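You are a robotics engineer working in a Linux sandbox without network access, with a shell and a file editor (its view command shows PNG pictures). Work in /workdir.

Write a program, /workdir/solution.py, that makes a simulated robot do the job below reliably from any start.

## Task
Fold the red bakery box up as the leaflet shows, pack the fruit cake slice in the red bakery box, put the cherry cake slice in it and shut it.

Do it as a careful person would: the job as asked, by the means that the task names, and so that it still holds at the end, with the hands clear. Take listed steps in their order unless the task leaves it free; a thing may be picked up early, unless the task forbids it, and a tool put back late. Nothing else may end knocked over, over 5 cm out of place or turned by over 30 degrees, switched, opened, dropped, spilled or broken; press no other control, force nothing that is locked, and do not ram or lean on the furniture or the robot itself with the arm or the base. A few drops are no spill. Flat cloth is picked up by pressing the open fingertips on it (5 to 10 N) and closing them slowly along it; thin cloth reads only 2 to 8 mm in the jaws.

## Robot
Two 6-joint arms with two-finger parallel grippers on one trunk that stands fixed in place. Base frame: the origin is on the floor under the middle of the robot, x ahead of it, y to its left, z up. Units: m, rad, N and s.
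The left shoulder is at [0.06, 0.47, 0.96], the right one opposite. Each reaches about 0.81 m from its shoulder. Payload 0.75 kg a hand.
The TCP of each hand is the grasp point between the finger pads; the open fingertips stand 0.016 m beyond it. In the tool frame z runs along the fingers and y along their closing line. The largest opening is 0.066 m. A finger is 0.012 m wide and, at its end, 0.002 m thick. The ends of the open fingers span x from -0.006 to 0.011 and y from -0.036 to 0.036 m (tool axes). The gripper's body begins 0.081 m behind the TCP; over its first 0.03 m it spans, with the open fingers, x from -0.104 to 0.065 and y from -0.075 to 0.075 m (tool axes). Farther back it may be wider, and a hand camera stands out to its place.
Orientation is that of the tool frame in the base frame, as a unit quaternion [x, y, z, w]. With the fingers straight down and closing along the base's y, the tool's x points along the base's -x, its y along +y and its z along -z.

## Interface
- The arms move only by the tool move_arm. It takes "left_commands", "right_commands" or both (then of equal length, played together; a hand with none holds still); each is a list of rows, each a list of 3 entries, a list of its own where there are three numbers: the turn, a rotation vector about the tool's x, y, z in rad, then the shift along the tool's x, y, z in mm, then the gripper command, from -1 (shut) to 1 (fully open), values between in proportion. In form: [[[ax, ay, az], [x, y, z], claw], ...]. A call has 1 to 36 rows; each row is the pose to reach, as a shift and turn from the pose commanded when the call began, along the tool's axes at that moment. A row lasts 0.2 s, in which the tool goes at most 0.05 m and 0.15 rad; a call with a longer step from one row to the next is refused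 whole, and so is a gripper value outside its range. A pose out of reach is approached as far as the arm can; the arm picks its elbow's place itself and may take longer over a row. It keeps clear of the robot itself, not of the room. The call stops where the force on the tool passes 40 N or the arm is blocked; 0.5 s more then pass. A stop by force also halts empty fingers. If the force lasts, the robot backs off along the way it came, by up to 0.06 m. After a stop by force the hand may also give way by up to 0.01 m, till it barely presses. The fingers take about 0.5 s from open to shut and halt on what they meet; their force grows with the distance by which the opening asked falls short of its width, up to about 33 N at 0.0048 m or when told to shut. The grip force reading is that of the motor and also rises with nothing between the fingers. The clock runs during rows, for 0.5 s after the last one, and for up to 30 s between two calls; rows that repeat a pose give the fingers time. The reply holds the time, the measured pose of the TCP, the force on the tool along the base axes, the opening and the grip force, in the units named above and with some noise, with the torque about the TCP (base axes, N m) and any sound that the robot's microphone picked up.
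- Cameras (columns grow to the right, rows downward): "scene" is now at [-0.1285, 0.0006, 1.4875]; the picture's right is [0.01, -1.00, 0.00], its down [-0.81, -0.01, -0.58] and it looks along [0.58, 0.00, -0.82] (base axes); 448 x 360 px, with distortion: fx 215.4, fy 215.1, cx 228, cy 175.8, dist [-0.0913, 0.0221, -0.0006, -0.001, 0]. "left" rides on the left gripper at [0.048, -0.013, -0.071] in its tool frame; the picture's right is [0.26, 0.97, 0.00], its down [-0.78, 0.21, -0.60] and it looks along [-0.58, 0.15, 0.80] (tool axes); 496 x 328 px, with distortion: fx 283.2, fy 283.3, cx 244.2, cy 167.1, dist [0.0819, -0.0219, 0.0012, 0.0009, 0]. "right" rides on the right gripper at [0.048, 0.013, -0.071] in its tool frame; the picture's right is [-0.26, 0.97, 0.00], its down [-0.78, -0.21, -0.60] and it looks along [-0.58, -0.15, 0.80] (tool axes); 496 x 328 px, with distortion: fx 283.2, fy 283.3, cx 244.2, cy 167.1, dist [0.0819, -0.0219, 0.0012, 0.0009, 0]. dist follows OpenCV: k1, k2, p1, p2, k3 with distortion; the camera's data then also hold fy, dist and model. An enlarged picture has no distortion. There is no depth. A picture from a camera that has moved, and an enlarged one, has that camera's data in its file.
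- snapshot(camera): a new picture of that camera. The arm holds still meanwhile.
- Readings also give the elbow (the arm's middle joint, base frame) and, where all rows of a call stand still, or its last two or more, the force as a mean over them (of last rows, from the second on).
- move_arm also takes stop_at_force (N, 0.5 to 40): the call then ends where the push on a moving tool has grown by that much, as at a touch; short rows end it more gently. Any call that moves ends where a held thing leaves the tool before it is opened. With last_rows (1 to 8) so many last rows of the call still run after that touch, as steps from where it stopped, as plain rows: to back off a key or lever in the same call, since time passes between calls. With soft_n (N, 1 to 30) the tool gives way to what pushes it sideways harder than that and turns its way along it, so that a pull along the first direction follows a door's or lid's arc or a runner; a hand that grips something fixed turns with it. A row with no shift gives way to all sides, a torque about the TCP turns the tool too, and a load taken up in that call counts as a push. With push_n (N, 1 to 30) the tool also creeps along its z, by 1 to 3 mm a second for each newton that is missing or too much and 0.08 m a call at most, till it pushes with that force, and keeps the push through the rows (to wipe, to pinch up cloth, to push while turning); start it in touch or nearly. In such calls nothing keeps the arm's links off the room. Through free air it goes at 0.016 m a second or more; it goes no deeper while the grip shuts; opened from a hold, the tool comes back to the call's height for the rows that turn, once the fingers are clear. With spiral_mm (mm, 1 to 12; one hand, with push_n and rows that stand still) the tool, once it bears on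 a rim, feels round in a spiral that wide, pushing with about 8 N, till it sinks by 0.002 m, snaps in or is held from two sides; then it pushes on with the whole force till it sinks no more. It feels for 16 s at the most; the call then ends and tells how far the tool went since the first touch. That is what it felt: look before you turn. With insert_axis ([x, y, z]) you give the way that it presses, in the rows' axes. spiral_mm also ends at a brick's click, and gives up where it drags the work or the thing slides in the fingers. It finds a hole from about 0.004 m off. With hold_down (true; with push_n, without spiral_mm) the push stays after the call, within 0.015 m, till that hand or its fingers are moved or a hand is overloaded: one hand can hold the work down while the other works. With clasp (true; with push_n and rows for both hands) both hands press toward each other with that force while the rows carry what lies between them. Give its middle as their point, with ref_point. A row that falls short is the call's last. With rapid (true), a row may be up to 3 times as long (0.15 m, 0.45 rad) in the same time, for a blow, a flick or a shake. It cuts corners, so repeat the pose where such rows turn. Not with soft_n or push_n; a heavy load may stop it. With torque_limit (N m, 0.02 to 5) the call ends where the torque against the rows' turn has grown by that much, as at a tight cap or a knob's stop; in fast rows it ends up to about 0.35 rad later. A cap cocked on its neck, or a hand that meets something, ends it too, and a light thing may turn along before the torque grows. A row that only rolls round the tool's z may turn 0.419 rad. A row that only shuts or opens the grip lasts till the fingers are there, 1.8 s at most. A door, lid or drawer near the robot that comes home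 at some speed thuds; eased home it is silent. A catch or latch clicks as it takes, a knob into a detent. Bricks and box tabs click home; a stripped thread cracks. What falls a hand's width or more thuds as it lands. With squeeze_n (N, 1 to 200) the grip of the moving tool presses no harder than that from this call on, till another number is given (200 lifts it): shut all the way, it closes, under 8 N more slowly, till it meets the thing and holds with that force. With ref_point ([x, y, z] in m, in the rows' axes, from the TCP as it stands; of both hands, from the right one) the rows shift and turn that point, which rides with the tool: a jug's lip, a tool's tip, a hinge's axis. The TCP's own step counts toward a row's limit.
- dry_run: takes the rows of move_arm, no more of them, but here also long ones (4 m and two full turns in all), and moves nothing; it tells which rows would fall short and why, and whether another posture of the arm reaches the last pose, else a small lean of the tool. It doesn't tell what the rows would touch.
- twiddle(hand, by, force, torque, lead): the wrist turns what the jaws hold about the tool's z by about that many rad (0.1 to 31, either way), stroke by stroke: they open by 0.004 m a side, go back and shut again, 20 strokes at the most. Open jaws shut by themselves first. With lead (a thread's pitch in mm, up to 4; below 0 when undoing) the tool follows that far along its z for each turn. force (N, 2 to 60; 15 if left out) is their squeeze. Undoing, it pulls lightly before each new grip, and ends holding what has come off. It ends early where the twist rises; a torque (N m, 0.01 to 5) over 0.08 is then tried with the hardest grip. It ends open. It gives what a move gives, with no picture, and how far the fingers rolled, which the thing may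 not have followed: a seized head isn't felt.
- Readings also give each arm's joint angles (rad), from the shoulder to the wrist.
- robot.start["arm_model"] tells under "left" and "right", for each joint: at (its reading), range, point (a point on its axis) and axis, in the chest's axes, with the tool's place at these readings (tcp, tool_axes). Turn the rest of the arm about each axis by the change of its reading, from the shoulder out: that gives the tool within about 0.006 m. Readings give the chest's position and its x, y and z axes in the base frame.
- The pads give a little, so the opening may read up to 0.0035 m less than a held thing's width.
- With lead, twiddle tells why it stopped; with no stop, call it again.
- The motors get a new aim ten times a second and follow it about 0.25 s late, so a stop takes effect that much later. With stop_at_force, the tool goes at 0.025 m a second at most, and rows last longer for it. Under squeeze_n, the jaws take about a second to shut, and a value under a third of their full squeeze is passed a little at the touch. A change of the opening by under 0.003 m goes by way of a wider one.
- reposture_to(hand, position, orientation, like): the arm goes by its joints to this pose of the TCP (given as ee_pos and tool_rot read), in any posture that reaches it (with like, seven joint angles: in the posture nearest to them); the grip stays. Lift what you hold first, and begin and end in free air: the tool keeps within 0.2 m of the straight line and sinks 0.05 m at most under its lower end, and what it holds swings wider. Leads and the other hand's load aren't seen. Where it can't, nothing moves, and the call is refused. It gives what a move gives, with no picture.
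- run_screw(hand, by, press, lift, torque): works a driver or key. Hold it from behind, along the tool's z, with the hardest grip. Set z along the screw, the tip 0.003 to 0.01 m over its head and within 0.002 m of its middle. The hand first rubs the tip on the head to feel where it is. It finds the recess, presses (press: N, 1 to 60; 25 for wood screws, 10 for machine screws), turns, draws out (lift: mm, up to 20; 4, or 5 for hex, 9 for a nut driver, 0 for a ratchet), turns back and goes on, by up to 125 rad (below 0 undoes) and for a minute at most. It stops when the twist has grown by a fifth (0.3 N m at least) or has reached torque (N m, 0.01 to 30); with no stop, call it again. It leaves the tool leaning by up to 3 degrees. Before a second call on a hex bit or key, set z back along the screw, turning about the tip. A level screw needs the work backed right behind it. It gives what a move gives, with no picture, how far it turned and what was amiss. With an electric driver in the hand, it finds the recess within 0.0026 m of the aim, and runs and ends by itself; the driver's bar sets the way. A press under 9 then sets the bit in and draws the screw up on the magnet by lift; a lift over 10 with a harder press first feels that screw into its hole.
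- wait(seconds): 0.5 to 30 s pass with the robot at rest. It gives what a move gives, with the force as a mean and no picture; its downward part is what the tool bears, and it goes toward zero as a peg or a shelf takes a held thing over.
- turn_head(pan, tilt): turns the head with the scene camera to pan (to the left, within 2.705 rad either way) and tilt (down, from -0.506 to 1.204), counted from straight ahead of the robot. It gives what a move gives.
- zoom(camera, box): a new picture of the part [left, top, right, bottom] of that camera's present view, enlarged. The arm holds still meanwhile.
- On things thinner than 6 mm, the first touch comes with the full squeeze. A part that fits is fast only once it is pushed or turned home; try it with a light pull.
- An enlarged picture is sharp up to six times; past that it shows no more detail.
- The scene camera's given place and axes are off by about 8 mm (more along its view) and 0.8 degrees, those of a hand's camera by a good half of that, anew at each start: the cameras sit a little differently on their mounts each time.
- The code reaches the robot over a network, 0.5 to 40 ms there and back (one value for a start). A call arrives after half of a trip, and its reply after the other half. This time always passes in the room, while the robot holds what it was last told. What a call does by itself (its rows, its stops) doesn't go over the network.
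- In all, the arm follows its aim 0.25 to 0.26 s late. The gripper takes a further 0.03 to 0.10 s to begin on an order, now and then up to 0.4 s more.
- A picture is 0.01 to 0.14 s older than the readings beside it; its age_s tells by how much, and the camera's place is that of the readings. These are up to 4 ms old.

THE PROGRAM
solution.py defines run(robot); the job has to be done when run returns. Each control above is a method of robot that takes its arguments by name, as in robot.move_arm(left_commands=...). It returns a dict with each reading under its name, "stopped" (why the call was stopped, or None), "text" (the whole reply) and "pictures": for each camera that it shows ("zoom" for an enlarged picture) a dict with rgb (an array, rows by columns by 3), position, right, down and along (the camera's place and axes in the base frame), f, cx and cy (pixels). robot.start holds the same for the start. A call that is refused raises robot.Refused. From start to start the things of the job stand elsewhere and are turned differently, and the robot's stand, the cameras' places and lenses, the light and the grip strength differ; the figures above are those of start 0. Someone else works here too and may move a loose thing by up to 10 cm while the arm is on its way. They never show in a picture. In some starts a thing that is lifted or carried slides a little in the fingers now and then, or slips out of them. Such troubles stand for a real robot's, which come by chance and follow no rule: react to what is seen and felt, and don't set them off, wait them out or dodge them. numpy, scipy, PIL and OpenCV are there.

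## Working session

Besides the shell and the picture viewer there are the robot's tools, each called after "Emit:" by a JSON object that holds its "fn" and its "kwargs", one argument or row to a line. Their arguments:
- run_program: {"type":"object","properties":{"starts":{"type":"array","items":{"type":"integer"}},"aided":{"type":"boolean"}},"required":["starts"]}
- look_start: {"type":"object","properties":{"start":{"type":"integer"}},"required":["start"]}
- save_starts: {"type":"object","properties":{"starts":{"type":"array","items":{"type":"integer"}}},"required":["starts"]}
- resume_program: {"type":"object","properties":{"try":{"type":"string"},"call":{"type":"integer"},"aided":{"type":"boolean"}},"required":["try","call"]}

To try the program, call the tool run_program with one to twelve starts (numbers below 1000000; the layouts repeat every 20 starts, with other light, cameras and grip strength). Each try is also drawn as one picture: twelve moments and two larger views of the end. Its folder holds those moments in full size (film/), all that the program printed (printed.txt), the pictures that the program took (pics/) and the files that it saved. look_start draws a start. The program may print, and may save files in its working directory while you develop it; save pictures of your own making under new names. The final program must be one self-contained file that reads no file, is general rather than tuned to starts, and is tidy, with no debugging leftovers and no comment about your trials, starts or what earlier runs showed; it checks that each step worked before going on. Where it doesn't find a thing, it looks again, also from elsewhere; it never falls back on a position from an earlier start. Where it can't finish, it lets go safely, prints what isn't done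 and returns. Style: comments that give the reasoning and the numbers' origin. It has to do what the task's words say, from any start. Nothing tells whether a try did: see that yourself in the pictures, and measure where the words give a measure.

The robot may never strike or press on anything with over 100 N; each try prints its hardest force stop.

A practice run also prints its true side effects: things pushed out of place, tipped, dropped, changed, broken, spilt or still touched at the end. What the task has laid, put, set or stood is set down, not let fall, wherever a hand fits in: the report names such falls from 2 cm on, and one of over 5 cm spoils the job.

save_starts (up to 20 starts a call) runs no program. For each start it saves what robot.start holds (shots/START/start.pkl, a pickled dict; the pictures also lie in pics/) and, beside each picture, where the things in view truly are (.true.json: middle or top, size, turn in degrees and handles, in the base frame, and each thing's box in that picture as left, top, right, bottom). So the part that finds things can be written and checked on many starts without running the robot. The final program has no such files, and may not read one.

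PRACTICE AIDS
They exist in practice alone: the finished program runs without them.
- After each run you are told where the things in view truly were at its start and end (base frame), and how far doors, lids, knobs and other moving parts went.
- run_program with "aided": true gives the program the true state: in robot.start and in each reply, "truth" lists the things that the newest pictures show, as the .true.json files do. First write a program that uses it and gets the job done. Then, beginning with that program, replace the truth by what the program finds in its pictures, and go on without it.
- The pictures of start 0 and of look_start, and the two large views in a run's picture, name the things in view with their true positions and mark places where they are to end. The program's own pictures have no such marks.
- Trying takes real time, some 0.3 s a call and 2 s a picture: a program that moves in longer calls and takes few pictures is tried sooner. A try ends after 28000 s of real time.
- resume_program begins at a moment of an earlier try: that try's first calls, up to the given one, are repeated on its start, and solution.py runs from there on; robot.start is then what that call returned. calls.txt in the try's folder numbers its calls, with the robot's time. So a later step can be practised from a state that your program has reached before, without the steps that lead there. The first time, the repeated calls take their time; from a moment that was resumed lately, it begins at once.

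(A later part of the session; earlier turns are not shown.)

```bash
cd /workdir; sed -n 380,700p src/h_job.py
```

```text
        self.measure((name,) if locked else (side, name), bent(angles, **{name: 79}))

    def raise_front(self):
        angles = self.world.angles()
        rise = [bent(angles, front=a, roll=.6 * a) for a in (4, 9, 15, 22) if a > angles['front']] or [angles]
        sweep = [(bent(angles, front=front, roll=roll), *rest) for front, roll, *rest in (
            (38, 20, 6, 50, .3), (60, 28, 12, 50, .6), (85, 36, 14, 46, 1), (92, 65, 14, 40, 1), (92, 100, 14, 34, 1),
            (88, 70, 14, 40, 1), (70, 55, 14, 44, 1), (48, 46, 14, 44, 1))]
        self.lift('inner', rise, sweep, 'front')
        self.measure(('front', 'roll'), sweep[-1][0])

    def lock_front(self):
        """Rolls the front wall's inner layer over the ears, and rocks it till both tabs click into the floor."""
        angles, clicks = self.world.angles(), self.clicks
        if angles['front'] < 30:
            return self.raise_front()
        option = self.prepare(roll_paths(angles), 'front')
        hand, home, thin = option.hand, option.ways[8]._replace(claw=-1), 0
        self.do(option, 1, 2)
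        self.world.expect(bent({}, front=52, roll=100), 6)  # how it springs back if the tabs don't take
        self.do(option, 2, 5, shift=10)
        for way in option.ways[5:9]:
            for _ in range(3):  # jaws that squeeze stick to the card, so they sink and close by turns
                for claw in (max(way.claw, claw_for(self.width(hand) + 3)), way.claw):
                    self.follow({hand: [way._replace(claw=claw)]}, 8)
                if self.width(hand) < opening(way.claw) + 4:
                    break
        self.grip(hand, -1)
        for _ in range(6):
            self.follow({hand: [home._replace(R=rx(rad(lean)) @ home.R) for lean in (7, 7, 7, -4, -4)]})
            thin += self.width(hand) < 10.5  # three layers of card, with nothing standing between them
            if self.clicks >= clicks + 2 or thin > 1:
                break
        self.follow({hand: [home]})
        self.do(option, -2, None)
        square = dict(front=90, top=76, inner=104, **dict.fromkeys(SIDES + FRONT_EARS, 89.5))
        if self.clicks < clicks + 2:
            self.measure(('front',), self.world.angles())
        if self.clicks >= clicks + 2 or self.world.angles()['front'] > 80:
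            self.let_go()
            self.world.expect(square, .7)
            self.done = self.done - {'lock lost'} | {'lock'}
            self.measure(('front',), self.world.angles())

    def raise_back(self):
        angles = self.world.angles()
        paths = Paths(tip_paths(angles))
        option = self.prepare_alone(lambda: paths, 'lid')
        self.look(option.hand)
        self.do(option, 1, 2)
        self.grip(option.hand, -1)
        self.do(option, 3, 9)
        self.wait(4)
        self.do(option, 9, -2)
        self.do(option, -2, None)
        self.measure(('back', 'lid'), bent(angles, back=38, lid=6, **dict.fromkeys(BACK_EARS, 84)), loose=True)

    def lean_lid(self):
        angles = self.world.angles()
        option = self.prepare(lean_paths(angles), 'lid', good=4.5, upto=8)
        self.do(option, 1, 8)
        self.wait(3)
        self.do(option, 8, None)
        self.measure(('back', 'lid', 'flap'), bent(angles, back=44, lid=17))
        self.done.add('lean')

    def fold_wing(self, name):
        angles = self.world.angles()
        if angles['back'] < 25:
            return self.raise_back()
        twist = angles[name] < 35
        option = self.prepare((twist_paths if twist else clamp_paths)(angles, name), 'lid')
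        self.do(option, 1, 2)
        self.look(option.hand)
        if twist:
            self.grip(option.hand, -1)
            self.do(option, 2, None)
        else:
            self.do(option, 2, 8)
            self.wait(4)
            self.do(option, 8, None)
        self.measure(('back', 'lid', name), bent(angles, **{name: 56 if twist else 97}))

    def fold_flap(self):
        angles = self.world.angles()
        if angles['back'] < 25:
            return self.raise_back()
        option = self.prepare(flap_paths(angles), 'lid')
        self.do(option, 1, 2)
        self.look(option.hand)
        self.grip(option.hand, -1)
        self.do(option, 2, 8)
        self.wait(2)
        self.do(option, 8, None)
        self.measure(('back', 'lid', 'flap'), option.ways[-1].angles)

    # Packing and shutting

    def packed(self, kind):
        """Whether a slice was last seen lying along a side of the box, clear of the walls and the wings."""
        if kind not in self.slices or self.slices[kind][1] != CARD:
            return False
        pose = self.in_box(self.slices[kind][0])
        corners = np.abs(placed(cuboid(SLICE), pose)).max(0)
        return corners[0] < 66 and corners[1] < 68 and abs(pose[0]) > 21

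    def see_slices(self):
        self.let_go()
        self.park()
        self.find_box()
        for kind in ('cherry', 'fruit'):
            if kind not in self.done:
                known = self.slices[kind][0] if kind in self.slices else self.board
                self.find_slice(kind, np.array([520., -120.]) if known is None else known[:2])
        self.see_room(self.snapshot('scene'))

    def aim_at_slice(self, option, kind, count):
        """Shifts the first waypoints to where the hand's own camera sees the slice."""
        hand, (pose, z) = option.hand, self.slices[kind]
        seen, contrast = fit_slice(self.world.camera(hand, self.snapshot(hand), self.q[hand]), pose, z)
        if contrast < .1:
            raise Displaced(f'the {kind} cake slice has been moved')
        old, new = self.in_box(pose), self.in_box(seen)
        turn = rz(new[2] - old[2])
        option.ways = [way._replace(p=turn @ (way.p - [*old[:2], 0]) + [*new[:2], 0], R=turn @ way.R)
                       for way in option.ways[:count]] + option.ways[count:]

    def draw_nearer(self, kind):
        """Draws a slice towards the right arm, as far as the board bears it; False if that can't be done."""
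        (pose, z), angles = self.slices[kind], self.world.angles()
        ray, away = pose[:2] - SHOULDER['right'][:2] * 1000, rz(pose[2])[:, 1]
        away = away * np.sign(away[:2] @ ray)
        distance = np.clip(norm(ray) - 550, 20, 120)  # an upright hand reaches 590 mm from the shoulder
        while z == BOARD[2] and distance > 10 and outside(footprint(BOARD, self.board), pose - away * distance) > -27:
            distance -= 3
        paths = drag_paths(angles, kind, self.in_box(pose), z, rz(-self.world.pose[2]) @ away, distance)
        try:
            option = self.worker = self.planner.best(self.planner.options(['right'], paths, 0))
        except Stuck:
            return False
        self.ready(option, parked=['left'])
        self.aim_at_slice(option, kind, len(option.ways))
        self.do(option, 1, 2)
        self.feel('right', option.ways[2], z + SLICE[2])
        self.do(option, 2, None, shift=12)
        self.slices[kind] = pose - away * distance, z
        return True

    def pack(self, kind):
        self.see_slices()
        if not self.packed(kind):
            angles, (pose, z) = self.world.angles(), self.slices[kind]
            takes = self.planner.options(['right'], [g[:2] for g in grasps(angles, kind, self.in_box(pose), z)], 0)
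            if (not takes or takes[0].cost > 2.6) and self.draw_nearer(kind):
                return
            self.carry(kind, self.prepare_alone(lambda: pack_paths(angles, kind, self.in_box(pose), z), 'pack', 2.8))
            self.see_slices()
        if self.packed(kind):
            self.done.add(kind)
            del self.planner.blocks[kind]

    def carry(self, kind, option):
        hand = option.hand
        self.aim_at_slice(option, kind, 4)
        self.do(option, 1, 2)
        self.grip(hand, -1, squeeze_n=4)  # a slice weighs about a newton, and gives by a millimetre for each
        try:
            if not -12 < self.width(hand) - SLICE[1] < 6:
                raise Stuck(f'the jaws have missed the {kind} cake slice')
            self.do(option, 3, 6)
            self.do(option, 6, 7, shift=8)
        finally:
            self.grip(hand, option.ways[7].claw, squeeze_n=200)
        self.do(option, 7, None)
        self.slices[kind] = np.r_[placed(option.ways[6].p, self.world.pose)[:2], 0], CARD

    def shut(self):
        angles, planner = self.world.angles(), self.planner
        if angles['back'] + angles['lid'] > 158:  # the flap is in, and the lid only wants pressing home
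            paths = Paths(press_paths(angles))
            self.do(self.prepare_alone(lambda: paths, 'lid'), 1, None)
        else:
            states = stand_states(angles)
            tucks = list(tuck_paths(states[-1]))
            families = [Paths(paths) for paths in (stand_paths(states), steady_paths(states), tucks,
                                                   backstop_paths([way.angles for way in tucks[0][1]]))]

            def choose():
                stands, steadies, tucks, backstops = [planner.options(HANDS, paths, .3) for paths in families]
                cost, (tuck, stand) = planner.pair(tucks, stands, upto=3)
                first, (_, steady) = planner.pair([stand], steadies, together=True)
                last, (_, backstop) = planner.pair([tuck], backstops, together=True)
                return (cost + first - stand.cost + last - tuck.cost) / 2, (stand, steady, tuck, backstop)

            self.close_lid(*self.arrange(choose, states[2:], 'lid', 4.))
        self.park()
        self.wait(3)  # a lid that is going to creep open does so now
        self.worker = None
        self.measure(('back', 'lid'), bent(angles, back=88, lid=89, flap=90), loose=True)

    def close_lid(self, stand, steady, tuck, backstop):
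        self.worker = tuck
        self.let_go()
        self.ready(stand, steady)
        self.check_box()
        self.look(stand.hand, steady.hand)
        self.do(steady, 1, 2)
        self.grip(steady.hand, -1)
        self.do(steady, 2, 3)
        self.do(stand, 1, 7)
        self.do(steady, 7, None)
        last = stand.ways[-1]
        self.world.expect({name: last.angles[name] for name in ('back', 'lid', 'flap')}, 5)
        # The tucking hand takes the lid over, and the other one goes round behind the box.
        self.ready(tuck)
        self.do(tuck, 1, 3)
        self.follow({stand.hand: [last._replace(p=last.p - last.R[:, 2] * 35)]})
        self.ready(backstop)
        self.do(backstop, 3, 4)
        for i in range(4, len(tuck.ways)):  # one at a time, so that the soft arms keep up
            self.follow({option.hand: option.ways[i:i + 1] for option in (tuck, backstop)})
        self.world.expect({'back': 88, 'lid': 89, 'flap': 90}, 5)

    # The order of work

    def steps(self):
        """Each step's name, the test of its being done, what to do till it is, and how often."""
        def over(**least):
            return lambda: all(self.world.angles()[name] > angle for name, angle in least.items())

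        def noted(name):
            return lambda: name in self.done

        def shut():
            angles = self.world.angles()
            return angles['back'] > 80 and angles['back'] + angles['lid'] > 174

        yield 'finding the box', noted('begin'), self.begin, 3
        for name in SIDES[::1 if self.world.pose[2] > .3 else -1]:  # the side that is easier to reach comes first
            yield f'raising {name}', over(**{name: 68}), partial(self.raise_side, name), 14
        for name in FRONT_EARS:
            yield f'folding {name}', over(**{name: 60}), partial(self.fold_ear, name), 4
        yield 'raising the front wall', over(front=30), self.raise_front, 10
        yield 'locking the front wall', noted('lock'), self.lock_front, 5
        for name in BACK_EARS:
            yield f'folding {name}', over(**{name: 60}), partial(self.fold_ear, name), 4
        yield 'raising the back wall', over(back=25), self.raise_back, 4
        yield 'creasing the lid', noted('lean'), self.lean_lid, 3
        for name in WINGS:
            yield f'folding {name}', over(**{name: 86}), partial(self.fold_wing, name), 6
        yield 'folding the flap', over(flap=35), self.fold_flap, 5
        for kind in ('fruit', 'cherry'):
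            yield f'packing the {kind} cake slice', noted(kind), partial(self.pack, kind), 7
        yield 'shutting the box', shut, self.shut, 5

    def clear_hands(self):
        """Lets go of everything, backs each hand out along its fingers and parks it."""
        self.holder = self.worker = None
        self.let_go()
        for hand in HANDS:
            p, R = self.tips(hand)
            claw = max(self.claw[hand], claw_for(24)) if self.width(hand) > 1 else self.claw[hand]
            if p[2] < 200:
                self.goal.pop(hand, None)
                with suppress(Stuck):
                    self.follow({hand: [Way(p - R[:, 2] * away, R, claw, None) for away in (2, 4, 50)]})
        try:
            self.park()
        except Stuck:  # no way is known to be free: straight up is the likeliest
            lines = {h: joint_line(h, [q, q - [0, .3, 0, 0, 0, 0]]) for h, q in self.q.items()}
            self.play({h: [(q, self.claw[h], ZERO) for q in line] for h, line in lines.items()})
            self.park()

    def recover(self):
        """After an upset nothing is taken on trust: the box, its loose creases and the room are seen afresh."""
        self.clear_hands()
        if 'begin' not in self.done:
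            return
        self.world.box_may_have_moved(6)
        self.find_box(48)
        angles = self.world.angles()
        if 'lock' in self.done:
            groups = [('back', 'lid', 'flap')] + [(name,) for name in (WINGS if angles['back'] > 25 else BACK_EARS)]
        else:
            groups = [(name,) for name in SIDES + FRONT_EARS] + [('front', 'roll')]
        for creases in groups:
            self.measure(creases, self.world.angles())
        self.see_room(self.snapshot('scene'))

    def work(self, name, finished, action, tries):
        self.planner.failed, reason = [], 'it did not take'
        for _ in range(tries):
            if finished() and 'lock lost' not in self.done:
                return
            try:
                (self.lock_front if 'lock lost' in self.done else action)()
            except Stuck as trouble:
                reason = str(trouble)
                print(f'{name}: {reason}')
                self.recover()
            if self.worker:
                self.planner.failed.append(self.worker)
        if not finished() or 'lock lost' in self.done:
            raise Stuck(reason)


def run(robot):
    job = Job(robot)
    steps = job.steps()
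    for name, *step in steps:
        try:
            job.work(name, *step)
        except (Stuck, robot.Refused) as trouble:
            with suppress(Stuck, robot.Refused):
                job.clear_hands()
            print(f'Not done: {name} ({trouble}); nor', ', '.join(later[0] for later in steps) or 'anything else')
            return
        print('Done:', name)
```

```bash
cd /workdir; cat src/f_rig.py; cat src/b_card.py
```

```text
# ----------------------------------------------------------------------------------------------- moving, looking

def blend(first, second, t):
    """A pose between two poses."""
    return first[0] + (second[0] - first[0]) * t, rotation(rotvec(second[1] @ first[1].T) * t) @ first[1]


def spans(first, second, shift, turn):
    return max(norm(second[0] - first[0]) / shift, norm(rotvec(second[1] @ first[1].T)) / turn)


class Rig:
    """Moves the fingertips to true poses in the box frame, making up for the arms' errors, sag and friction."""

    def __init__(self, robot):
        self.robot, self.reply, self.world = robot, robot.start, World()
        self.planner = Planner(self.world)
        self.scene = {k: v for k, v in robot.start['pictures']['scene'].items() if k != 'rgb'}
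        self.q = {h: self.read_joints(h) for h in HANDS}
        self.aim = dict(self.q)  # the joint readings last aimed at
        self.laden = False  # whether a slice is in the jaws
        self.command = {h: forward(h, q - sag_and_friction(h, q)[0]) for h, q in self.q.items()}
        self.heading = {h: np.zeros(6) for h in HANDS}  # the way each joint last turned, from -1 to 1
        self.goal = {}  # the pose in the box frame last aimed at, while it holds
        self.claw, self.force = dict.fromkeys(HANDS, 1.), dict.fromkeys(HANDS, ZERO)
        self.clicks = 0

    def read_joints(self, hand):
        """The joint readings, sharpened by the tool's pose, which is given to more digits."""
        q = np.delete(self.reply[hand + '_joint angles'], 2) * SIGNS[hand]
        (p, R), (p0, R0), J = read_pose(self.reply, hand), forward(hand, q), jacobian(hand, q)
        weighted = J.T * np.repeat([.0002, .002], 3) ** -2.
        return q + np.linalg.solve(weighted @ J + np.eye(6) / .001 ** 2, weighted @ np.r_[p - p0, rotvec(R @ R0.T)])

    def take(self, reply):
        self.reply = reply
        self.clicks += sum(line.count('click') for line in reply['text'].split('\n') if line.startswith('heard'))
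        for hand in HANDS:
            q = self.read_joints(hand)
            self.world.arm_moved(hand, norm(q - self.q[hand]))
            self.q[hand] = q

    def tips(self, hand):
        return self.world.tips(hand, self.q[hand])

    def width(self, hand):
        return self.reply[hand + '_grip_width'] * 1000

    def borne(self, hand):
        """The force with which the tool presses down."""
        return self.reply[hand + '_ft_force'][2]

    def wait(self, seconds):
        self.take(self.robot.wait(seconds=seconds))

    def move(self, **arguments):
        self.take(self.robot.move_arm(**arguments))
        if self.reply['stopped'] or 'out of reach' in self.reply['text']:
            reason = self.reply['stopped'] or 'a pose was out of reach'
            for hand in HANDS:
                self.restate(hand)
            if 'left the tool' in reason:
                raise Slipped(reason)
            raise Stuck(reason)

    def restate(self, hand):
        """Rows count from the commanded pose, which a stop changes: this makes it a known one again."""
        q = self.q[hand]
        p, R = forward(hand, q - sag_and_friction(hand, q)[0])
        try:
            self.take(self.robot.reposture_to(hand=hand, position=p.tolist(),
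                                              orientation=Rotation.from_matrix(R).as_quat().tolist(),
                                              like=np.insert(q * SIGNS[hand], 2, 0).tolist()))
        except self.robot.Refused:
            p, R = read_pose(self.reply, hand)
        self.command[hand] = p, R

    def stand_still(self):
        """Forgets the aims that a stop has cut short."""
        self.aim, self.goal = dict(self.q), {}
        self.heading, self.force = {h: np.zeros(6) for h in HANDS}, dict.fromkeys(HANDS, ZERO)

    def give(self, hand, q, force):
        """How far the joints give while the tool presses with this force."""
        return jacobian(hand, q)[:3].T @ self.world.box()[0] @ force / STIFFNESS

    def commanded(self, hand, q, force, shoulder):
        """The pose to command so that the joints come to read q while the tool presses with this force."""
        give = self.give(hand, q, force)
        if shoulder > 0:
            give[1] = max(give[1], 0)
        q = q + give
        self.heading[hand] = np.clip(self.heading[hand] + (q - self.aim[hand]) / .002, -1, 1)
        if shoulder:
            self.heading[hand][1:3] = shoulder, 0
        self.aim[hand], self.force[hand] = q, force
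        sag, friction = sag_and_friction(hand, q)
        return forward(hand, q - sag + friction * self.heading[hand])

    def send(self, poses, **limits):
        """Sends lists of commanded (place, turn, claw), of equal length for both hands, within a row's limits."""
        rows, last = {h: [] for h in poses}, dict(self.command)
        for step in zip(*poses.values()):
            to = dict(zip(poses, step))
            count = int(max(spans(last[h], to[h], .048, .145) for h in poses)) + 1
            for h in poses:
                rows[h] += [(*blend(last[h], to[h], (k + 1) / count), to[h][2]) for k in range(count)]
            last = to
        for i in range(0, max(map(len, rows.values())), 36):
            arguments = {}
            for h in rows:
                (p0, R0), part = self.command[h], rows[h][i:i + 36]
                arguments[h + '_commands'] = [[rotvec(R0.T @ R).tolist(), (R0.T @ (p - p0) * 1000).tolist(),
                                               float(np.clip(claw, -1, 1))] for p, R, claw in part]
                self.command[h], self.claw[h] = part[-1][:2], part[-1][2]
            meant = {h: (*self.command[h], self.claw[h]) for h in HANDS}
            try:
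                self.move(**arguments, **limits)
            except Stuck as trouble:
                if self.laden or not isinstance(trouble, Slipped):
                    self.stand_still()
                    raise
                # Card that is being folded comes and goes between the pads, so the motion carries on.
                row = re.search(r'row (\d+)', str(trouble))
                rest = {h: path[i + int(row[1]) if row else i:] or path[-1:] for h, path in rows.items()}
                return self.send({h: rest.get(h, [meant[h]] * max(map(len, rest.values()))) for h in HANDS}, **limits)

    def play(self, paths, shoulder=0):
        """Plays lists of (joints, claw, force) for one hand or both."""
        count = max(map(len, paths.values()))
        self.send({h: [(*self.commanded(h, q, force, shoulder), claw) for q, claw, force in
                       path + path[-1:] * (count - len(path))] for h, path in paths.items()})

    def follow(self, ways, shift=20., turn=.13):
        """Straight lines through each hand's waypoints; two hands pass theirs together."""
        at = {h: Way(*(self.goal.get(h) or self.tips(h)), self.claw[h], None, force=self.force[h]) for h in ways}
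        q, paths = dict(self.q), {h: [] for h in ways}
        for step in zip(*ways.values()):
            to = dict(zip(ways, step))
            count = int(max(max(spans(at[h], to[h], shift, turn), norm(to[h].force - at[h].force) / 8) for h in ways))
            for h, t in product(ways, np.linspace(0, 1, count + 2)[1:]):
                a, b = at[h], to[h]
                q[h] = self.world.joints(h, *blend(a, b, t), q[h])
                paths[h].append((q[h], a.claw + (b.claw - a.claw) * t, a.force + (b.force - a.force) * t))
            at = to
        self.goal.update({h: at[h][:2] for h in ways})
        self.play(paths)

    def do(self, option, first, last, **pace):
        self.follow({option.hand: option.ways[first:last]}, **pace)

    def creep(self, hand, start, steps, shoulder):
        """Small steps (shift, force, claw) from the joints `start`, for working within a millimetre of the table.

        A joint that turns back jumps by its friction, so the elbow stays still, the shoulder only bears down (1)
        or rises (-1), and the base joint and the wrist do the rest."""
        def tip(q):
            p, R = forward(hand, q)
            return p + R @ TIP / 1000

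        free, axes_used = np.array([1, shoulder < 0, 0, .3, 1, 0]), 2 + (shoulder < 0)
        q, path = start + [0, .004 * (shoulder > 0), 0, 0, 0, 0], []
        origin = tip(q)
        for shift, force, claw in steps:
            for _ in range(3):
                axes, points = chain(hand, q)[2:]
                error = origin + self.world.box()[0] @ shift / 1000 - tip(q)
                J = np.cross(axes, tip(q) - points).T * free
                q = q + free * (np.linalg.pinv(J[:axes_used]) @ error[:axes_used])
            path.append((q, claw, force))
        self.goal.pop(hand, None)
        self.play({hand: path}, shoulder)

    def grip(self, hand, claw, **limits):
        self.send({hand: [(*self.command[hand], claw)]}, **limits)

    def travel(self, goals):
        """Through free air to each hand's (joints, claw): at once if the arms keep apart, else one by one."""
        planner, orders = self.planner, [list(goals.items()), list(goals.items())[::-1]]
        if len(goals) == 2:  # where each hand is in the other's way, one is parked first
            orders += [[(hand, (PARKED[hand], goal[1])), first, (hand, goal)] for first, (hand, goal) in orders]
        for order in orders:
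            at, legs = {h: (self.aim[h], self.claw[h]) for h in HANDS}, []
            for h, (q, claw) in order:
                line = planner.route(h, at[h][0], q, (at[h][1], claw), planner.spheres(OTHER[h], *at[OTHER[h]]))
                if line is None:
                    break
                legs.append({h: [(x, claw, ZERO) for x in line]})
                at[h] = q, claw
            else:
                break
        else:
            raise Stuck('no free way for the arms')
        if len(legs) == 2:
            both = {**legs[0], **legs[1]}
            if all(apart(*[planner.spheres(h, *path[min(i, len(path) - 1)][:2]) for h, path in both.items()]) > 20
                   for i in range(max(map(len, both.values())))):
                legs = [both]
        for leg in legs:
            for h in leg:
                self.goal.pop(h, None)
            self.play(leg)

    def ready(self, *options, parked=()):
        """Brings hands to the first waypoints of their options, and parks others."""
        goals = {o.hand: (self.world.joints(o.hand, *o.ways[0][:2], o.joints[0]), o.ways[0].claw) for o in options}
        goals.update({h: (PARKED[h], 1.) for h in parked if np.abs(self.aim[h] - PARKED[h]).max() > .02})
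        if goals:
            self.travel(goals)

    def touched(self, hand, z, width=0.):
        """Tells the filter that the lower fingertip rests on something z over the table."""
        corners = SHUT_FINGERS[:8] + np.outer(np.repeat([1, -1], 4), [0, width / 2, 0])
        self.world.felt(hand, self.q[hand], TIP + corners[np.argmin(corners @ self.tips(hand)[1][2])], z)

    def snapshot(self, name):
        return self.robot.snapshot(camera=name)['pictures'][name]

    def zoom(self, xy, half):
        """An enlarged picture of the scene, `half` pixels to either side of a place on the table."""
        size = np.array([half, .8 * half])
        middle = project(self.world.camera('scene', self.scene), np.r_[xy / 1000, TABLE + .02])
        middle = np.clip(middle, size, [447, 359] - size)
        box = np.r_[middle - size, middle + size].astype(int).tolist()
        return self.robot.zoom(camera='scene', box=box)['pictures']['zoom']

    def picture(self, name, half=70):
        """A picture of the box, and the joints it was taken at."""
        if name == 'scene':
            return name, self.zoom(placed(np.array([0, 50, 0]), self.world.pose)[:2], half), None
        return name, self.snapshot(name), self.q[name]

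    def look(self, *names):
        for name in names:
            self.world.fit(*self.picture(name))

    def calibrate(self, hand, picture):
        p, R = read_pose(self.reply, hand)
        self.world.mount[hand] = fit_mount(seen_from(picture, R, p), self.width(hand))


# ------------------------------------------------------------------------------------------------------ things

# Sizes measured in pictures of the things as they lie on the table.
CARD = 3.
BOARD, SLICE = (130, 190, 10), (100, 48, 20)

Panel = namedtuple('Panel', 'parent hinge axis outline')


def mirrored(points):
    return [(-x, y) for x, y in points]


def symmetric(points):
    return points + mirrored(points)[::-1]


def pair_of(name, parents, hinge, axis, outline):
    return {name + 'R': Panel(parents[0], hinge, axis, outline),
            name + 'L': Panel(parents[-1], (-hinge[0], hinge[1]), (axis[0], -axis[1]), mirrored(outline))}


# The flat blank. A crease's angle is 0 when flat and 90 in the finished box. The front wall is double: 'top' is
# the strip along its upper edge, and 'inner' the layer whose tabs click into the floor.
SIDES, FRONT_EARS, BACK_EARS, WINGS = [(n + 'R', n + 'L') for n in ('side', 'front ear', 'back ear', 'wing')]
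PANELS = {
    'floor': Panel(None, (0, 0), (1, 0), symmetric([(76.5, -74), (76.5, 74)])),
    **pair_of('side', ['floor'], (76.5, 0), (0, -1), [(76.5, -70.7), (127.8, -70.7), (127.8, 70.7), (76.5, 70.7)]),
    **pair_of('front ear', SIDES, (0, -70.7), (-1, 0),
              [(80, -70.7), (80, -130.3), (116.5, -130.3), (126.3, -111.5), (126.3, -70.7)]),
    **pair_of('back ear', SIDES, (0, 70.7), (1, 0),
              [(80, 70.7), (80, 129.3), (116.5, 129.3), (126.3, 110), (126.3, 70.7)]),
    'front': Panel('floor', (0, -74), (-1, 0), symmetric([(78, -74), (78, -125.2)])),
    'top': Panel('front', (0, -125.2), (-1, 0), symmetric([(74.5, -125.2), (74.5, -132)])),
    'inner': Panel('top', (0, -132), (-1, 0), symmetric([(74, -132), (71.3, -181.2)])),
    'back': Panel('floor', (0, 74), (1, 0), symmetric([(77.5, 74), (77.5, 125.2)])),
    'lid': Panel('back', (0, 125.2), (1, 0), symmetric([(72.5, 125.2), (72.5, 263.2)])),
    **pair_of('wing', ['lid'], (72, 0), (0, -1),
              [(72, 131.5), (80, 133.7), (88, 138.7), (96, 146.7), (104, 157), (116, 178), (116, 239.5), (72, 257)]),
    'flap': Panel('lid', (0, 263.2), (1, 0), symmetric([(68, 263.2), (56.5, 307)]))}
NAMES = list(PANELS)
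CREASES = NAMES[1:]
RIMS = {name: half_planes(panel.outline) for name, panel in PANELS.items()}
FLAT = dict.fromkeys(CREASES, 0.)
FRONT_WALL = ('front', 'top', 'inner') + FRONT_EARS


def family(name):
    """A panel and all that hangs on it."""
    return (name,) + tuple(m for child in CREASES if PANELS[child].parent == name for m in family(child))


def moved_by(creases):
    return [name for name in NAMES if any(name in family('top' if c == 'roll' else c) for c in creases)]


def bent(angles, **new):
    """Angles with some changed. 'roll' stands for the two creases along the front wall's top, which bend as one."""
    if 'roll' in new:
        new['top'] = new['inner'] = new.pop('roll') / 2
    return {**angles, **new}


def angle_of(angles, name):
    return angles['top'] + angles['inner'] if name == 'roll' else angles[name]


def between_states(first, last, count):
    return [{k: first[k] + (last[k] - first[k]) * t for k in first} for t in np.linspace(0, 1, count)]


def exact_frames(angles):
    """For each panel the turn and shift that take the flat blank (z = 0 in mid card) into the box frame."""
    found = {'floor': (np.eye(3), UP * CARD / 2)}
    for name in CREASES:
        parent, hinge, axis, _ = PANELS[name]
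        R, t = found[parent]
        Q = rx(rad(angles[name]) * axis[0]) if axis[0] else ry(rad(angles[name]) * axis[1])
        o = np.array([*hinge, 0.])
        found[name] = R @ Q, t + R @ (o - Q @ o)
    return found


@lru_cache(2000)
def kept_frames(values):
    return exact_frames(dict(zip(CREASES, values)))


def frames(angles):
    return kept_frames(tuple(round(angles[name], 1) for name in CREASES))


def on_panel(angles, name, x, y, z=0.):
    R, t = frames(angles)[name]
    return R @ [x, y, z] + t


def inward(angles, name):
    """The way in which a panel moves as it is folded further."""
    return frames(angles)[name][0][:, 2]


def card_polygons(angles, names=NAMES):
    found = frames(angles)
    return [np.array(PANELS[n].outline) @ found[n][0][:, :2].T + found[n][1] for n in names]


def edge_samples():
    """Points every 4 mm along the blank's cut edges: panel, x, y and the outward direction."""
    rows = []
    for index, name in enumerate(CREASES, 1):
        corners = np.array(PANELS[name].outline)
        for a, b in zip(corners, np.roll(corners, -1, 0)):
            out = unit([b[1] - a[1], a[0] - b[0]])
            out *= np.sign(out @ (a - corners.mean(0)))
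            count = max(1, int(norm(b - a) / 4))
            for p in a + np.outer((np.arange(count) + .5) / count, b - a):
                if any(outside(RIMS[other], p + out * .8) < .01 for other in NAMES if other != name):
                    continue
                if name != 'inner' or out[1] > -.9 or not 24 < abs(p[0]) < 61:
                    rows.append([index, *p, *out])
                elif 27 < abs(p[0]) < 58:  # a tab
                    rows.append([index, *(p + out * 3), *out])
    for side in (1, -1):  # the slots in the floor
        for x in side * np.arange(27, 59, 4.):
            rows += [[0, x, -66.2, 0, -1], [0, x, -70.2, 0, 1]]
        rows += [[0, side * 24, -68.2, side, 0], [0, side * 60.5, -68.2, -side, 0]] * 2
    return np.array(rows)


EDGES = edge_samples()


def edges_of(names):
    return np.isin(EDGES[:, 0], [NAMES.index(name) for name in names])


def edge_points(angles, eye, rows=EDGES, face=None):
    """Edge samples in the box frame, on the face that is turned to the eye.

    Also gives their outward directions, their panels' normals and how squarely the eye looks on these."""
    found, index = exact_frames(angles), rows[:, 0].astype(int)
    R, t = [np.array([found[name][k] for name in NAMES])[index] for k in (0, 1)]
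    points, normals = R[:, :, 0] * rows[:, 1:2] + R[:, :, 1] * rows[:, 2:3] + t, R[:, :, 2]
    facing = ((eye - points) * normals).sum(1) / norm(eye - points, axis=1)
    face = np.sign(facing) if face is None else face
    return (points + normals * face[:, None] * CARD / 2, R[:, :, 0] * rows[:, 3:4] + R[:, :, 1] * rows[:, 4:5],
            normals, facing)


def outline(angles):
    return edge_points(angles, UP * 500)[0]


def hidden(angles, eye, points, rows=EDGES):
    """Which edge samples lie behind another panel."""
    behind = np.zeros(len(points), bool)
    for index, (name, (R, t)) in enumerate(exact_frames(angles).items()):
        e, q = (eye - t) @ R, (points - t) @ R
        s = e[2] / (e[2] - q[:, 2] + 1e-9)
        crossing = e + (q - e) * s[:, None]
        behind |= (rows[:, 0] != index) & (s > 0) & (q[:, 2] * e[2] < 0) & (outside(RIMS[name], crossing) < 1)
    return behind
```

```bash
cd /workdir; cat src/e_planner.py; grep -n -A12 'SHUT_FINGERS =' src/a_arms.py; grep -n -A14 'def orientations' src/*.py | head -30; cat dev/hooks.py
```

```text
# ------------------------------------------------------------------------------------------------- the planner

# A waypoint in the box frame: fingertip pose, gripper command, the creases' angles at that moment, what the fingers
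# may touch, the force to press with, and how far the box has been carried along.
Way = namedtuple('Way', 'p R claw angles touch force carried', defaults=((), ZERO, None))
# Something to keep clear of: its outline, its height, and how far it draws back per mm of height.
Block = namedtuple('Block', 'planes top lean')


class Paths:
    """A family of hand paths (cost, waypoints) that would all do one job, stacked for testing them at once."""

    def __init__(self, paths):
        groups = {}
        for path in paths:
            groups.setdefault(len(path[1]), []).append(path)
        self.groups = [(group, np.array([[w.p for w in ways] for _, ways in group]),
                        np.array([[w.R for w in ways] for _, ways in group])) for group in groups.values()]


class Option:
    """A path that one arm reaches."""

    def __init__(self, cost, hand, ways, joints, rough):
        self.cost, self.hand, self.ways, self.joints, self.rough = cost, hand, ways, joints, rough
        self.spheres, self.gap = None, np.inf


def apart(first, second):
    return (cdist(first[:, :3], second[:, :3]) - first[:, 3:] - second[:, 3]).min()


def crowding(gap):
    return .12 * np.maximum(0, 25 - gap)


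class Planner:
    """Chooses among paths and finds ways through free air. A cost of 1 is about 30 degrees of needless lean."""

    def __init__(self, world):
        self.world, self.blocks, self.table, self.failed = world, {}, None, []

    def spheres(self, hand, q, claw, pose=None):
        """Hand and forearm as spheres in the box frame."""
        (p, R), (Rb, origin) = pose or self.world.tips(hand, q), self.world.box()
        shape = hand_spheres(round(opening(claw)))
        elbow = Rb.T @ (SHOULDER[hand] + rz(q[0]) @ ry(q[1]) @ UPPER_ARM - origin) * 1000
        wrist = p - R[:, 2] * (WRIST_TO_TCP * 1000 + TIP[2])
        forearm = np.c_[wrist + np.outer(np.linspace(.1, 1, 8), elbow - wrist), np.full(8, 30.)]
        return np.vstack([np.c_[shape[:, :3] @ R.T + p, shape[:, 3]], forearm])

    def distance(self, name, points):
        planes, top, lean = self.blocks[name]
        out, over = outside(planes, points) + lean * points[:, 2], points[:, 2] - top
        return np.hypot(np.maximum(out, 0), np.maximum(over, 0)) + np.minimum(np.maximum(out, over), 0)

    def room(self, pose, rim):
        """The clearance of the card's rim with the box at a pose. A flat lid may slide in under the trunk's top."""
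        points = placed(rim, pose)
        return min([self.distance(name, points).min() for name in self.blocks]
                   + [points[points[:, 2] > 60, 0].min(initial=999) - TRUNK_X - 15, -outside(self.table, pose) - 70])

    def gaps(self, spheres, angles, touch=(), carried_to=None):
        """An arm's clearance from each thing. The fingers are allowed a little closer than the rest."""
        n, centres, r = FINGER_SPHERES, spheres[:, :3], spheres[:, 3]
        base, low = placed(centres, self.world.pose), centres[:, 2] - r
        trunk = np.hypot(np.maximum(base[:, 0] - TRUNK_X, 0), np.maximum(base[:, 2] - TRUNK_Z, 0)) - r
        found = {'trunk': trunk.min() - 12, 'table': low[n:].min()}
        if 'table' not in touch:
            found['table'] = min(found['table'], low[:n].min() + 6)
        elif centres[:n, 2].min() < 10:
            found['table edge'] = -outside(self.table, base[:n][centres[:n, 2] < 10]).max() - 5
        for name in self.blocks:
            found[name] = (self.distance(name, base) - r)[n if name in touch else 0:].min()
        if carried_to is not None:
            centres = (centres - [*carried_to[:2], 0]) @ rz(carried_to[2])
        for name, (R, t) in frames(angles).items():
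            if R[2, 2] < .9999 or t[2] > 2:  # a panel that lies flat counts as table
                local = (centres - t) @ R
                gap = np.hypot(np.maximum(outside(RIMS[name], local), 0), local[:, 2]) - CARD / 2 - r
                found[name] = gap[n:].min() if name in touch else min(gap[n:].min(), gap[:n].min() + 3)
        return found

    def options(self, hands, paths, sight=1.):
        """The paths that an arm reaches, the best first. `sight` is the worth of having the card in view."""
        found, rim = [], outline(self.world.angles())[::4]
        # A margin from the stops, from the stretched elbow and from the straight wrist, where the arm is unsteady.
        low = np.maximum(Q_LOW + .12, [-9, -9, .5, -2.3, .25, -9])
        high = np.minimum(Q_HIGH - [.12, .06, .12, .12, .12, .12], [9, 9, 9, 2.3, 9, 9])
        for (group, P, R), hand in product((paths if isinstance(paths, Paths) else Paths(paths)).groups, hands):
            Q, mount = self.world.rough_joints(hand, P, R), self.world.mount[hand]
            reached = ((Q > low) & (Q < high)).all((1, 2)) & (np.abs(np.diff(Q, axis=1)).max((1, 2)) < 2.2)
            costs = (np.array([cost for cost, _ in group]) + 4 * np.maximum(0, .85 - Q[..., 2].min(1))
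                     + 6 * np.maximum(0, Q[..., 1].max(1) - 1.08) + 3 * np.maximum(0, .6 - Q[..., 4].min(1))
                     + np.abs(Q[..., 3::2]).max(1) @ [.3, .12])
            for tried in self.failed:  # what has just failed gives way to something a little different
                if tried.hand == hand:
                    costs += .35 * ((norm(P[:, 1] - tried.ways[1].p, axis=1) < 12)
                                    & (norm(R[:, 1] - tried.ways[1].R, axis=(1, 2)) < .15))
            for i in np.flatnonzero(reached):
                if sight:
                    x, y, z = (((rim - P[i, 1]) @ R[i, 1] + TIP - mount['position']) @ axes_of(mount)).T
                    seen = (z > 30) & (np.abs(x) < .8 * z) & (y > -.55 * z) & (y < .25 * z)
                    costs[i] += 2 * sight * np.exp(-np.minimum(1, 150 / z[seen]).sum() / 10)
                rough = ROUGH_HAND[:, :3] @ R[i].transpose(0, 2, 1) + P[i][:, None]
                found.append(Option(costs[i], hand, group[i][1], Q[i], rough))
        return sorted(found, key=lambda option: option.cost)

    def clear(self, option):
        """Whether an option keeps clear of the room and the box. A narrow passage adds to its cost."""
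        if option.spheres is None:
            option.spheres = []
            for way, q in zip(option.ways[::-1], option.joints[::-1]):
                spheres = self.spheres(option.hand, q, way.claw, (way.p, way.R))
                option.spheres.insert(0, spheres)
                option.gap = min(option.gap, *self.gaps(spheres, way.angles, way.touch, way.carried).values())
                if option.gap < 3:
                    break
            option.cost += .25 * max(0, 14 - option.gap)
        return option.gap >= 3

    def best(self, options):
        found = min(islice(filter(self.clear, options), 12), key=lambda option: option.cost, default=None)
        if found is None:
            raise Stuck('no hand reaches')
        return found

    def pair(self, firsts, seconds, together=False, least=8., upto=None):
        """The best two options of different hands that keep clear of each other, and their cost.

        The second stands at its last waypoint while the first passes its waypoints (`upto` so many), unless they
        move together."""
        best, limit, radii = None, 7., ROUGH_HAND[:, 3:] + ROUGH_HAND[:, 3]
        for hand in HANDS:
            others = [b for b in seconds if b.hand != hand]
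            if not others:
                continue
            rough = np.array([b.rough if together else b.rough[-1:] for b in others])
            costs = np.array([b.cost for b in others])
            for a in firsts:
                if a.hand != hand or a.cost + costs.min() > limit or not self.clear(a):
                    continue
                near = np.flatnonzero(a.cost + costs < limit)
                if not len(near):
                    continue
                gaps = np.min([cdist(rough[near, k * together].reshape(-1, 3), at).reshape(-1, *radii.shape) - radii
                               for k, at in enumerate(a.rough[:upto])], axis=(0, 2, 3))
                bounds, tries = np.where(gaps > least + 6, a.cost + costs[near] + crowding(gaps - 8), np.inf), 0
                for j in np.argsort(bounds):
                    b = others[near[j]]
                    if bounds[j] >= limit or tries > 12:
                        break
                    if not self.clear(b):
                        costs[near[j]] = np.inf
                        continue
                    tries += 1
                    gap = min(map(apart, a.spheres[:upto], b.spheres if together else repeat(b.spheres[-1])))
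                    cost = a.cost + b.cost + crowding(gap)
                    if gap >= least and cost < limit:
                        best, limit = (a, b), cost - .1
        if best is None:
            raise Stuck('no room for both hands')
        return limit, best

    def route(self, hand, start, goal, claws, other):
        """Joint angles from start to goal that keep clear of the room, the box and the other arm, or None."""
        angles = self.world.angles()

        def raised(q, height):
            p, R = forward(hand, q)
            new = inverse(hand, p + UP * height, R)
            fine = new[2] > .45 and new[4] > .2 and (np.abs(new) < Q_HIGH - .05)[3:].all()
            return new if fine and np.abs(new - q).max() < .9 else q - [0, height / .45, 0, 0, 0, 0]

        def backed(q):
            p, R = forward(hand, q)
            new = inverse(hand, p - R[:, 2] * .04, R)
            return new if np.abs(new - q).max() < .6 else q

        def gap(q, claw):
            spheres = self.spheres(hand, q, claw)
            return min(apart(spheres, other) - 5, *self.gaps(spheres, angles).values())

        if apart(self.spheres(hand, goal, claws[1]), other) < 6:
            return None
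        first, last = gap(start, claws[0]), gap(goal, claws[1])
        detours = ([[], [raised(goal, .06)]] + [[raised(start, h), raised(goal, h)] for h in (.06, .12, .2)]
                   + [[raised(start, h), PARKED[hand] - [0, lift, 0, 0, 0, 0], raised(goal, h)]
                      for lift in (0, .3) for h in (.08, .2)]
                   + [[backed(start), raised(backed(start), h), raised(backed(goal), h), backed(goal)]
                      for h in (.06, .15)])
        for margin, detour in product((20, 8, 0), detours):
            line = joint_line(hand, [start] + detour + [goal])
            # Near its ends the way can be no wider than it is there. The jaws take four rows to move.
            if all(gap(q, claw) > min(margin, first - 2 + 4 * i, last - 2 + 4 * (len(line) - i))
                   for i, q in enumerate(line[:-1], 1) for claw in set(claws[i > 4:])):
                return line
        return None


def joint_line(hand, corners):
    """Straight lines in joint space, in steps that fit a row."""
    line = []
    for a, b in zip(corners, corners[1:]):
        (p0, R0), (p1, R1) = forward(hand, a), forward(hand, b)
        count = int(max(norm(p1 - p0) / .04, norm(rotvec(R1 @ R0.T)) / .135, np.abs(b - a).max() / .15)) + 1
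        line += list(np.linspace(a, b, count + 1)[1:])
    return line


235:SHUT_FINGERS = np.array([(x, side * y, -u) for u in range(0, 64, 2) for side in (1, -1)
236-                         for x in (5 + .2 * u, -5 - .35 * u) for y in (.1 * u, 1.85 + .42 * u)])
237-
238-
239-@lru_cache(None)
240-def hand_spheres(width):
241-    """The hand as spheres about the fingertips; those of the fingers come first."""
242-    fingers = []
243-    for side, u in product((1, -1), (1.5, 6, 12, 20, 30, 42, 55, 68)):
244-        r = min(1.9 + .32 * u, 20) / 2
245-        fingers += [(x, side * (width / 2 + .1 * u + r), 16 - u, r)
246-                    for x in np.linspace(-1.7 - .35 * u + r, 8.3 + .2 * u - r, 3)]
247-    return np.array(fingers + GRIPPER_BODY) - np.r_[TIP, 0]
src/a_arms.py:81:def orientations(tilts=(0, 12, 24, 36, 46), azimuths=range(0, 360, 30)):
src/a_arms.py-82-    """Tools that point down and towards an azimuth, at every 30 degrees of roll."""
src/a_arms.py-83-    found = []
src/a_arms.py-84-    for tilt in rad(tilts):
src/a_arms.py-85-        for azimuth in rad(azimuths) if tilt else [0.]:
src/a_arms.py-86-            d = rz(azimuth)
src/a_arms.py-87-            R = tool_frame(d[:, 0] * np.sin(tilt) - UP * np.cos(tilt), d[:, 1])
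src/a_arms.py-88-            found += [R @ rz(roll - azimuth) for roll in rad(range(0, 360, 30))]
src/a_arms.py-89-    return found
src/a_arms.py-90-
src/a_arms.py-91-
src/a_arms.py-92-def half_planes(polygon):
src/a_arms.py-93-    """Outward normals N and offsets d of a convex polygon: xy is inside where xy @ N < d."""
src/a_arms.py-94-    p = np.array(polygon, float)
src/a_arms.py-95-    e = np.roll(p, -1, 0) - p


# DEV HOOKS
import time, pickle, traceback
np.set_printoptions(precision=1,suppress=True,linewidth=200)
DBG={'views':[],'f':open('log.txt','w'),'states':{},'t':{},'calls':0,'truth':{},'seen':{},'t0':time.time(),'verbose':globals().get('VERBOSE',0)}
TRUE={'sideR':'right side','sideL':'left side','front earR':'right front ear','front earL':'left front ear','back earR':'right back ear','back earL':'left back ear','front':'front wall','top':'wall top','inner':'inner wall','back':'back wall','lid':'lid','wingR':'right lid wing','wingL':'left lid wing','flap':'lid flap'}
_print=print
def log(*a): _print(*a,file=DBG['f'],flush=True)
def print(*a): _print(*[str(x)[:90] for x in a]); log('>>',*a)
def short(n): return n.replace('front ear','fe').replace('back ear','be')
def true_angles(): return {n:DBG['truth']['red bakery box '+v]['now'] for n,v in TRUE.items() if 'red bakery box '+v in DBG['truth']}
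def news():
    old=DBG['seen']; new={k:v for k,v in true_angles().items() if abs(v-old.get(k,0))>2.4}; old.update(new); out=' '.join(f'{short(k)}={v:.0f}' for k,v in new.items())
    for k in ('red bakery box','fruit cake slice','cherry cake slice'):
        b=DBG['truth'].get(k)
        if b:
            v=np.r_[np.array(b['centre'])*1000-[0,0,740],b['yaw'],b['tilt']]
            if np.abs(v-old.get(k,999)).max()>2.5: old[k]=v; out+=' <%s %.0f %.0f z%.0f %.0f t%.0f>'%(k[0],*v)
    return out
def describe(o):
    R=o.ways[1].R; return f"{o.hand[0]}{o.cost:.1f}/g{min(o.gap,99):.0f}/az{np.degrees(np.arctan2(R[1,2],R[0,2])):.0f}t{tilt_of(R):.0f}{o.ways[min(2,len(o.ways)-1)].p.round().astype(int).tolist()}".replace(' ','')
def snap(s):
    d={k:v for k,v in s.__dict__.items() if k not in('robot','reply','world','planner','holder','worker')}
    d.update(w=s.world.__dict__,blocks={k:tuple(v) for k,v in s.planner.blocks.items()},table=s.planner.table,holder=s.holder and (s.holder.cost,s.holder.hand,[tuple(x) for x in s.holder.ways]),step=DBG.get('step',0),dbg=(DBG['calls'],DBG['truth']))
    DBG['states'][DBG['calls']]=pickle.dumps(d)
def restore(robot,blob):
    d=pickle.loads(blob); s=Job.__new__(Job); s.world=World(); s.world.__dict__.update(d.pop('w')); s.planner=Planner(s.world); s.planner.blocks={k:Block(*v) for k,v in d.pop('blocks').items()}; s.planner.table=d.pop('table'); DBG['step']=d.pop('step'); DBG['calls'],DBG['truth']=d.pop('dbg')
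    s.sprung={}; s.laden=False; s.__dict__.update(d); s.holder=s.holder and Option(*s.holder[:2],[Way(*x) for x in s.holder[2]],None,None); s.worker=None; s.robot=robot; s.reply=robot.start
    if 'left_ee_pos' not in s.reply: s.wait(.5)
    return s
class Timed:
    def __init__(s,r): s.r=r; s.start=r.start; s.Refused=r.Refused; s.note(r.start)
    def note(s,o): DBG['truth'].update({t['name']:t for t in o.get('truth') or []})
    def __getattr__(s,n):
        def f(**k):
            t=time.time(); o=getattr(s.r,n)(**k); DBG['calls']+=1; e=DBG['t'].setdefault(n,[0,0]); e[0]+=1; e[1]+=time.time()-t; s.note(o)
            for l in o.get('text','').split('\n'):
                if l.startswith(('heard','stopped')) or 'out of reach' in l: log('!!',DBG['calls'],l[:110])
            if time.time()-DBG['t0']>globals().get('LIMIT',3000): raise TimeoutError
            return o
        return f
def wrap(cls,name):
    old=getattr(cls,name)
    def deco(f): setattr(cls,name,lambda s,*a,**k:f(s,lambda:old(s,*a,**k),*a,**k))
    return deco
def trace(s,tag,h): log(f"#{DBG['calls']}",tag,news(),f"{h[0]}{s.tips(h)[0].round().astype(int)} F{np.round(s.reply[h+'_ft_force']).astype(int)} w{s.width(h):.1f}")
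@wrap(Rig,'follow')
def _(s,call,ways,*a,**k):
    call()
    if DBG['verbose']:
        for h,w in ways.items(): trace(s,f'to{w[-1].p.round().astype(int)}',h)
@wrap(Rig,'grip')
def _(s,call,h,*a,**k):
    call()
    if DBG['verbose']: trace(s,'grip',h)
@wrap(Rig,'creep')
def _(s,call,h,*a):
    call()
    if DBG['verbose']: trace(s,'creep',h)
@wrap(Job,'arrange')
def _(s,call,*a):
    t=time.time(); c=DBG['calls']; o=call(); log(f"#{c} plan",*map(describe,o if isinstance(o,tuple) else [o]),f'{time.time()-t:.0f}s'); return o
@wrap(Job,'move_box')
def _(s,call,o):
    goal=s.world.pose; goal=np.r_[placed(o.ways[-1].carried,goal)[:2],goal[2]+o.ways[-1].carried[2]]; call(); log(f"#{DBG['calls']} moved",describe(o),(goal*[1,1,57.3]).round(),(s.world.pose*[1,1,57.3]).round(),news())
@wrap(Job,'measure')
def _(s,call,creases,expected,**k):
    x,P=s.world.x.copy(),s.world.P.copy(); n=len(DBG['views']); b=s.world.angles(); call(); a,t=s.world.angles(),true_angles(); DBG.setdefault('measures',[]).append((DBG['calls'],creases,expected,b,None,n,len(DBG['views']),t))
    log(f"#{DBG['calls']} t{s.reply['time_s']:.0f} measured",*[f"{short(c)} {a[c]:.0f}({t.get(c,np.nan):.0f})" for c in CREASES if c in creases or abs(a[c]-t.get(c,a[c]))>6 or 'roll' in creases and c in('top','inner')],(s.world.pose*[1,1,57.3]).round(),news())
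@wrap(Job,'find_slice')
def _(s,call,kind,near):
    o=call(); log(f"#{DBG['calls']}",kind,(o[0]*[1,1,57.3]).round(),o[1],news()); return o
_fit_slice=fit_slice
def fit_slice(c,pose,z):
    o=_fit_slice(c,pose,z); DBG['views'].append((DBG['calls'],'slice',c,(pose,z),None,None,dict(DBG['truth']),None))
    if DBG['verbose']>1: log('slice fit',relative(pose,o[0])*[1,1,57.3],round(float(o[1]),2))
    return o
def draw(c,ang,sc=1.5):
    im=cv2.resize(c['rgb'],None,fx=sc,fy=sc,interpolation=cv2.INTER_CUBIC); P=edge_points(ang,c['position'])[0]; v=~hidden(ang,c['position'],P)&((P-c['position'])@c['along']>20)
    for u in (project(c,P[v])+.5)*sc-.5:
        if np.abs(u).max()<5000: cv2.circle(im,(int(round(u[0])),int(round(u[1]))),1,(0,255,0),-1)
    return im
@wrap(World,'fit')
def _(w,call,name,c,q,*a):
    DBG['views'].append((DBG['calls'],name,{**c,'rgb':cv2.imencode('.jpg',c['rgb'],[1,96])[1]},q,w.x.copy(),w.P.astype(np.float32),dict(DBG['truth']),dict(w.mount))); call()
    cv2.imwrite(f"v{DBG['calls']:03d}_{len(DBG['views'])%10}{name}.jpg",draw(w.camera_in_box(name,c,q),w.angles())[...,::-1])
def shot(s,tag,k=45): cv2.imwrite(f's_{tag}.jpg',s.zoom(s.world.pose[:2],k)['rgb'][...,::-1])
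def steps(s,last=None,verbose=()):
    for i,(name,fin,act,tries) in enumerate(s.steps()):
        def action(): snap(s); act()
        step=(fin,action,tries)
        if i<DBG.get('step',0): continue
        DBG['step']=i; old=DBG['verbose']; DBG['verbose']=old or any(v in name for v in verbose); s.work(name,*step); DBG['verbose']=old; log(f"== {name} #{DBG['calls']} t{s.reply['time_s']:.0f} real {time.time()-DBG['t0']:.0f}")
        if last and last in name: break
def run(robot):
    import base64
    robot=Timed(robot); s=DBG['job']=restore(robot,base64.b64decode(RESUME)) if 'RESUME' in globals() else Job(robot)
    try: test(s)
    except Stuck as e: log('STUCK',e)
    except Exception: log(traceback.format_exc()[-500:])
    finally:
        snap(s); pickle.dump((DBG['views'],DBG.get('measures')),open('views.pkl','wb')); pickle.dump(DBG['states'],open('states.pkl','wb')); log('END',round(time.time()-DBG['t0']),s.reply['time_s'],{k:(v[0],round(v[1])) for k,v in DBG['t'].items()},news())
```

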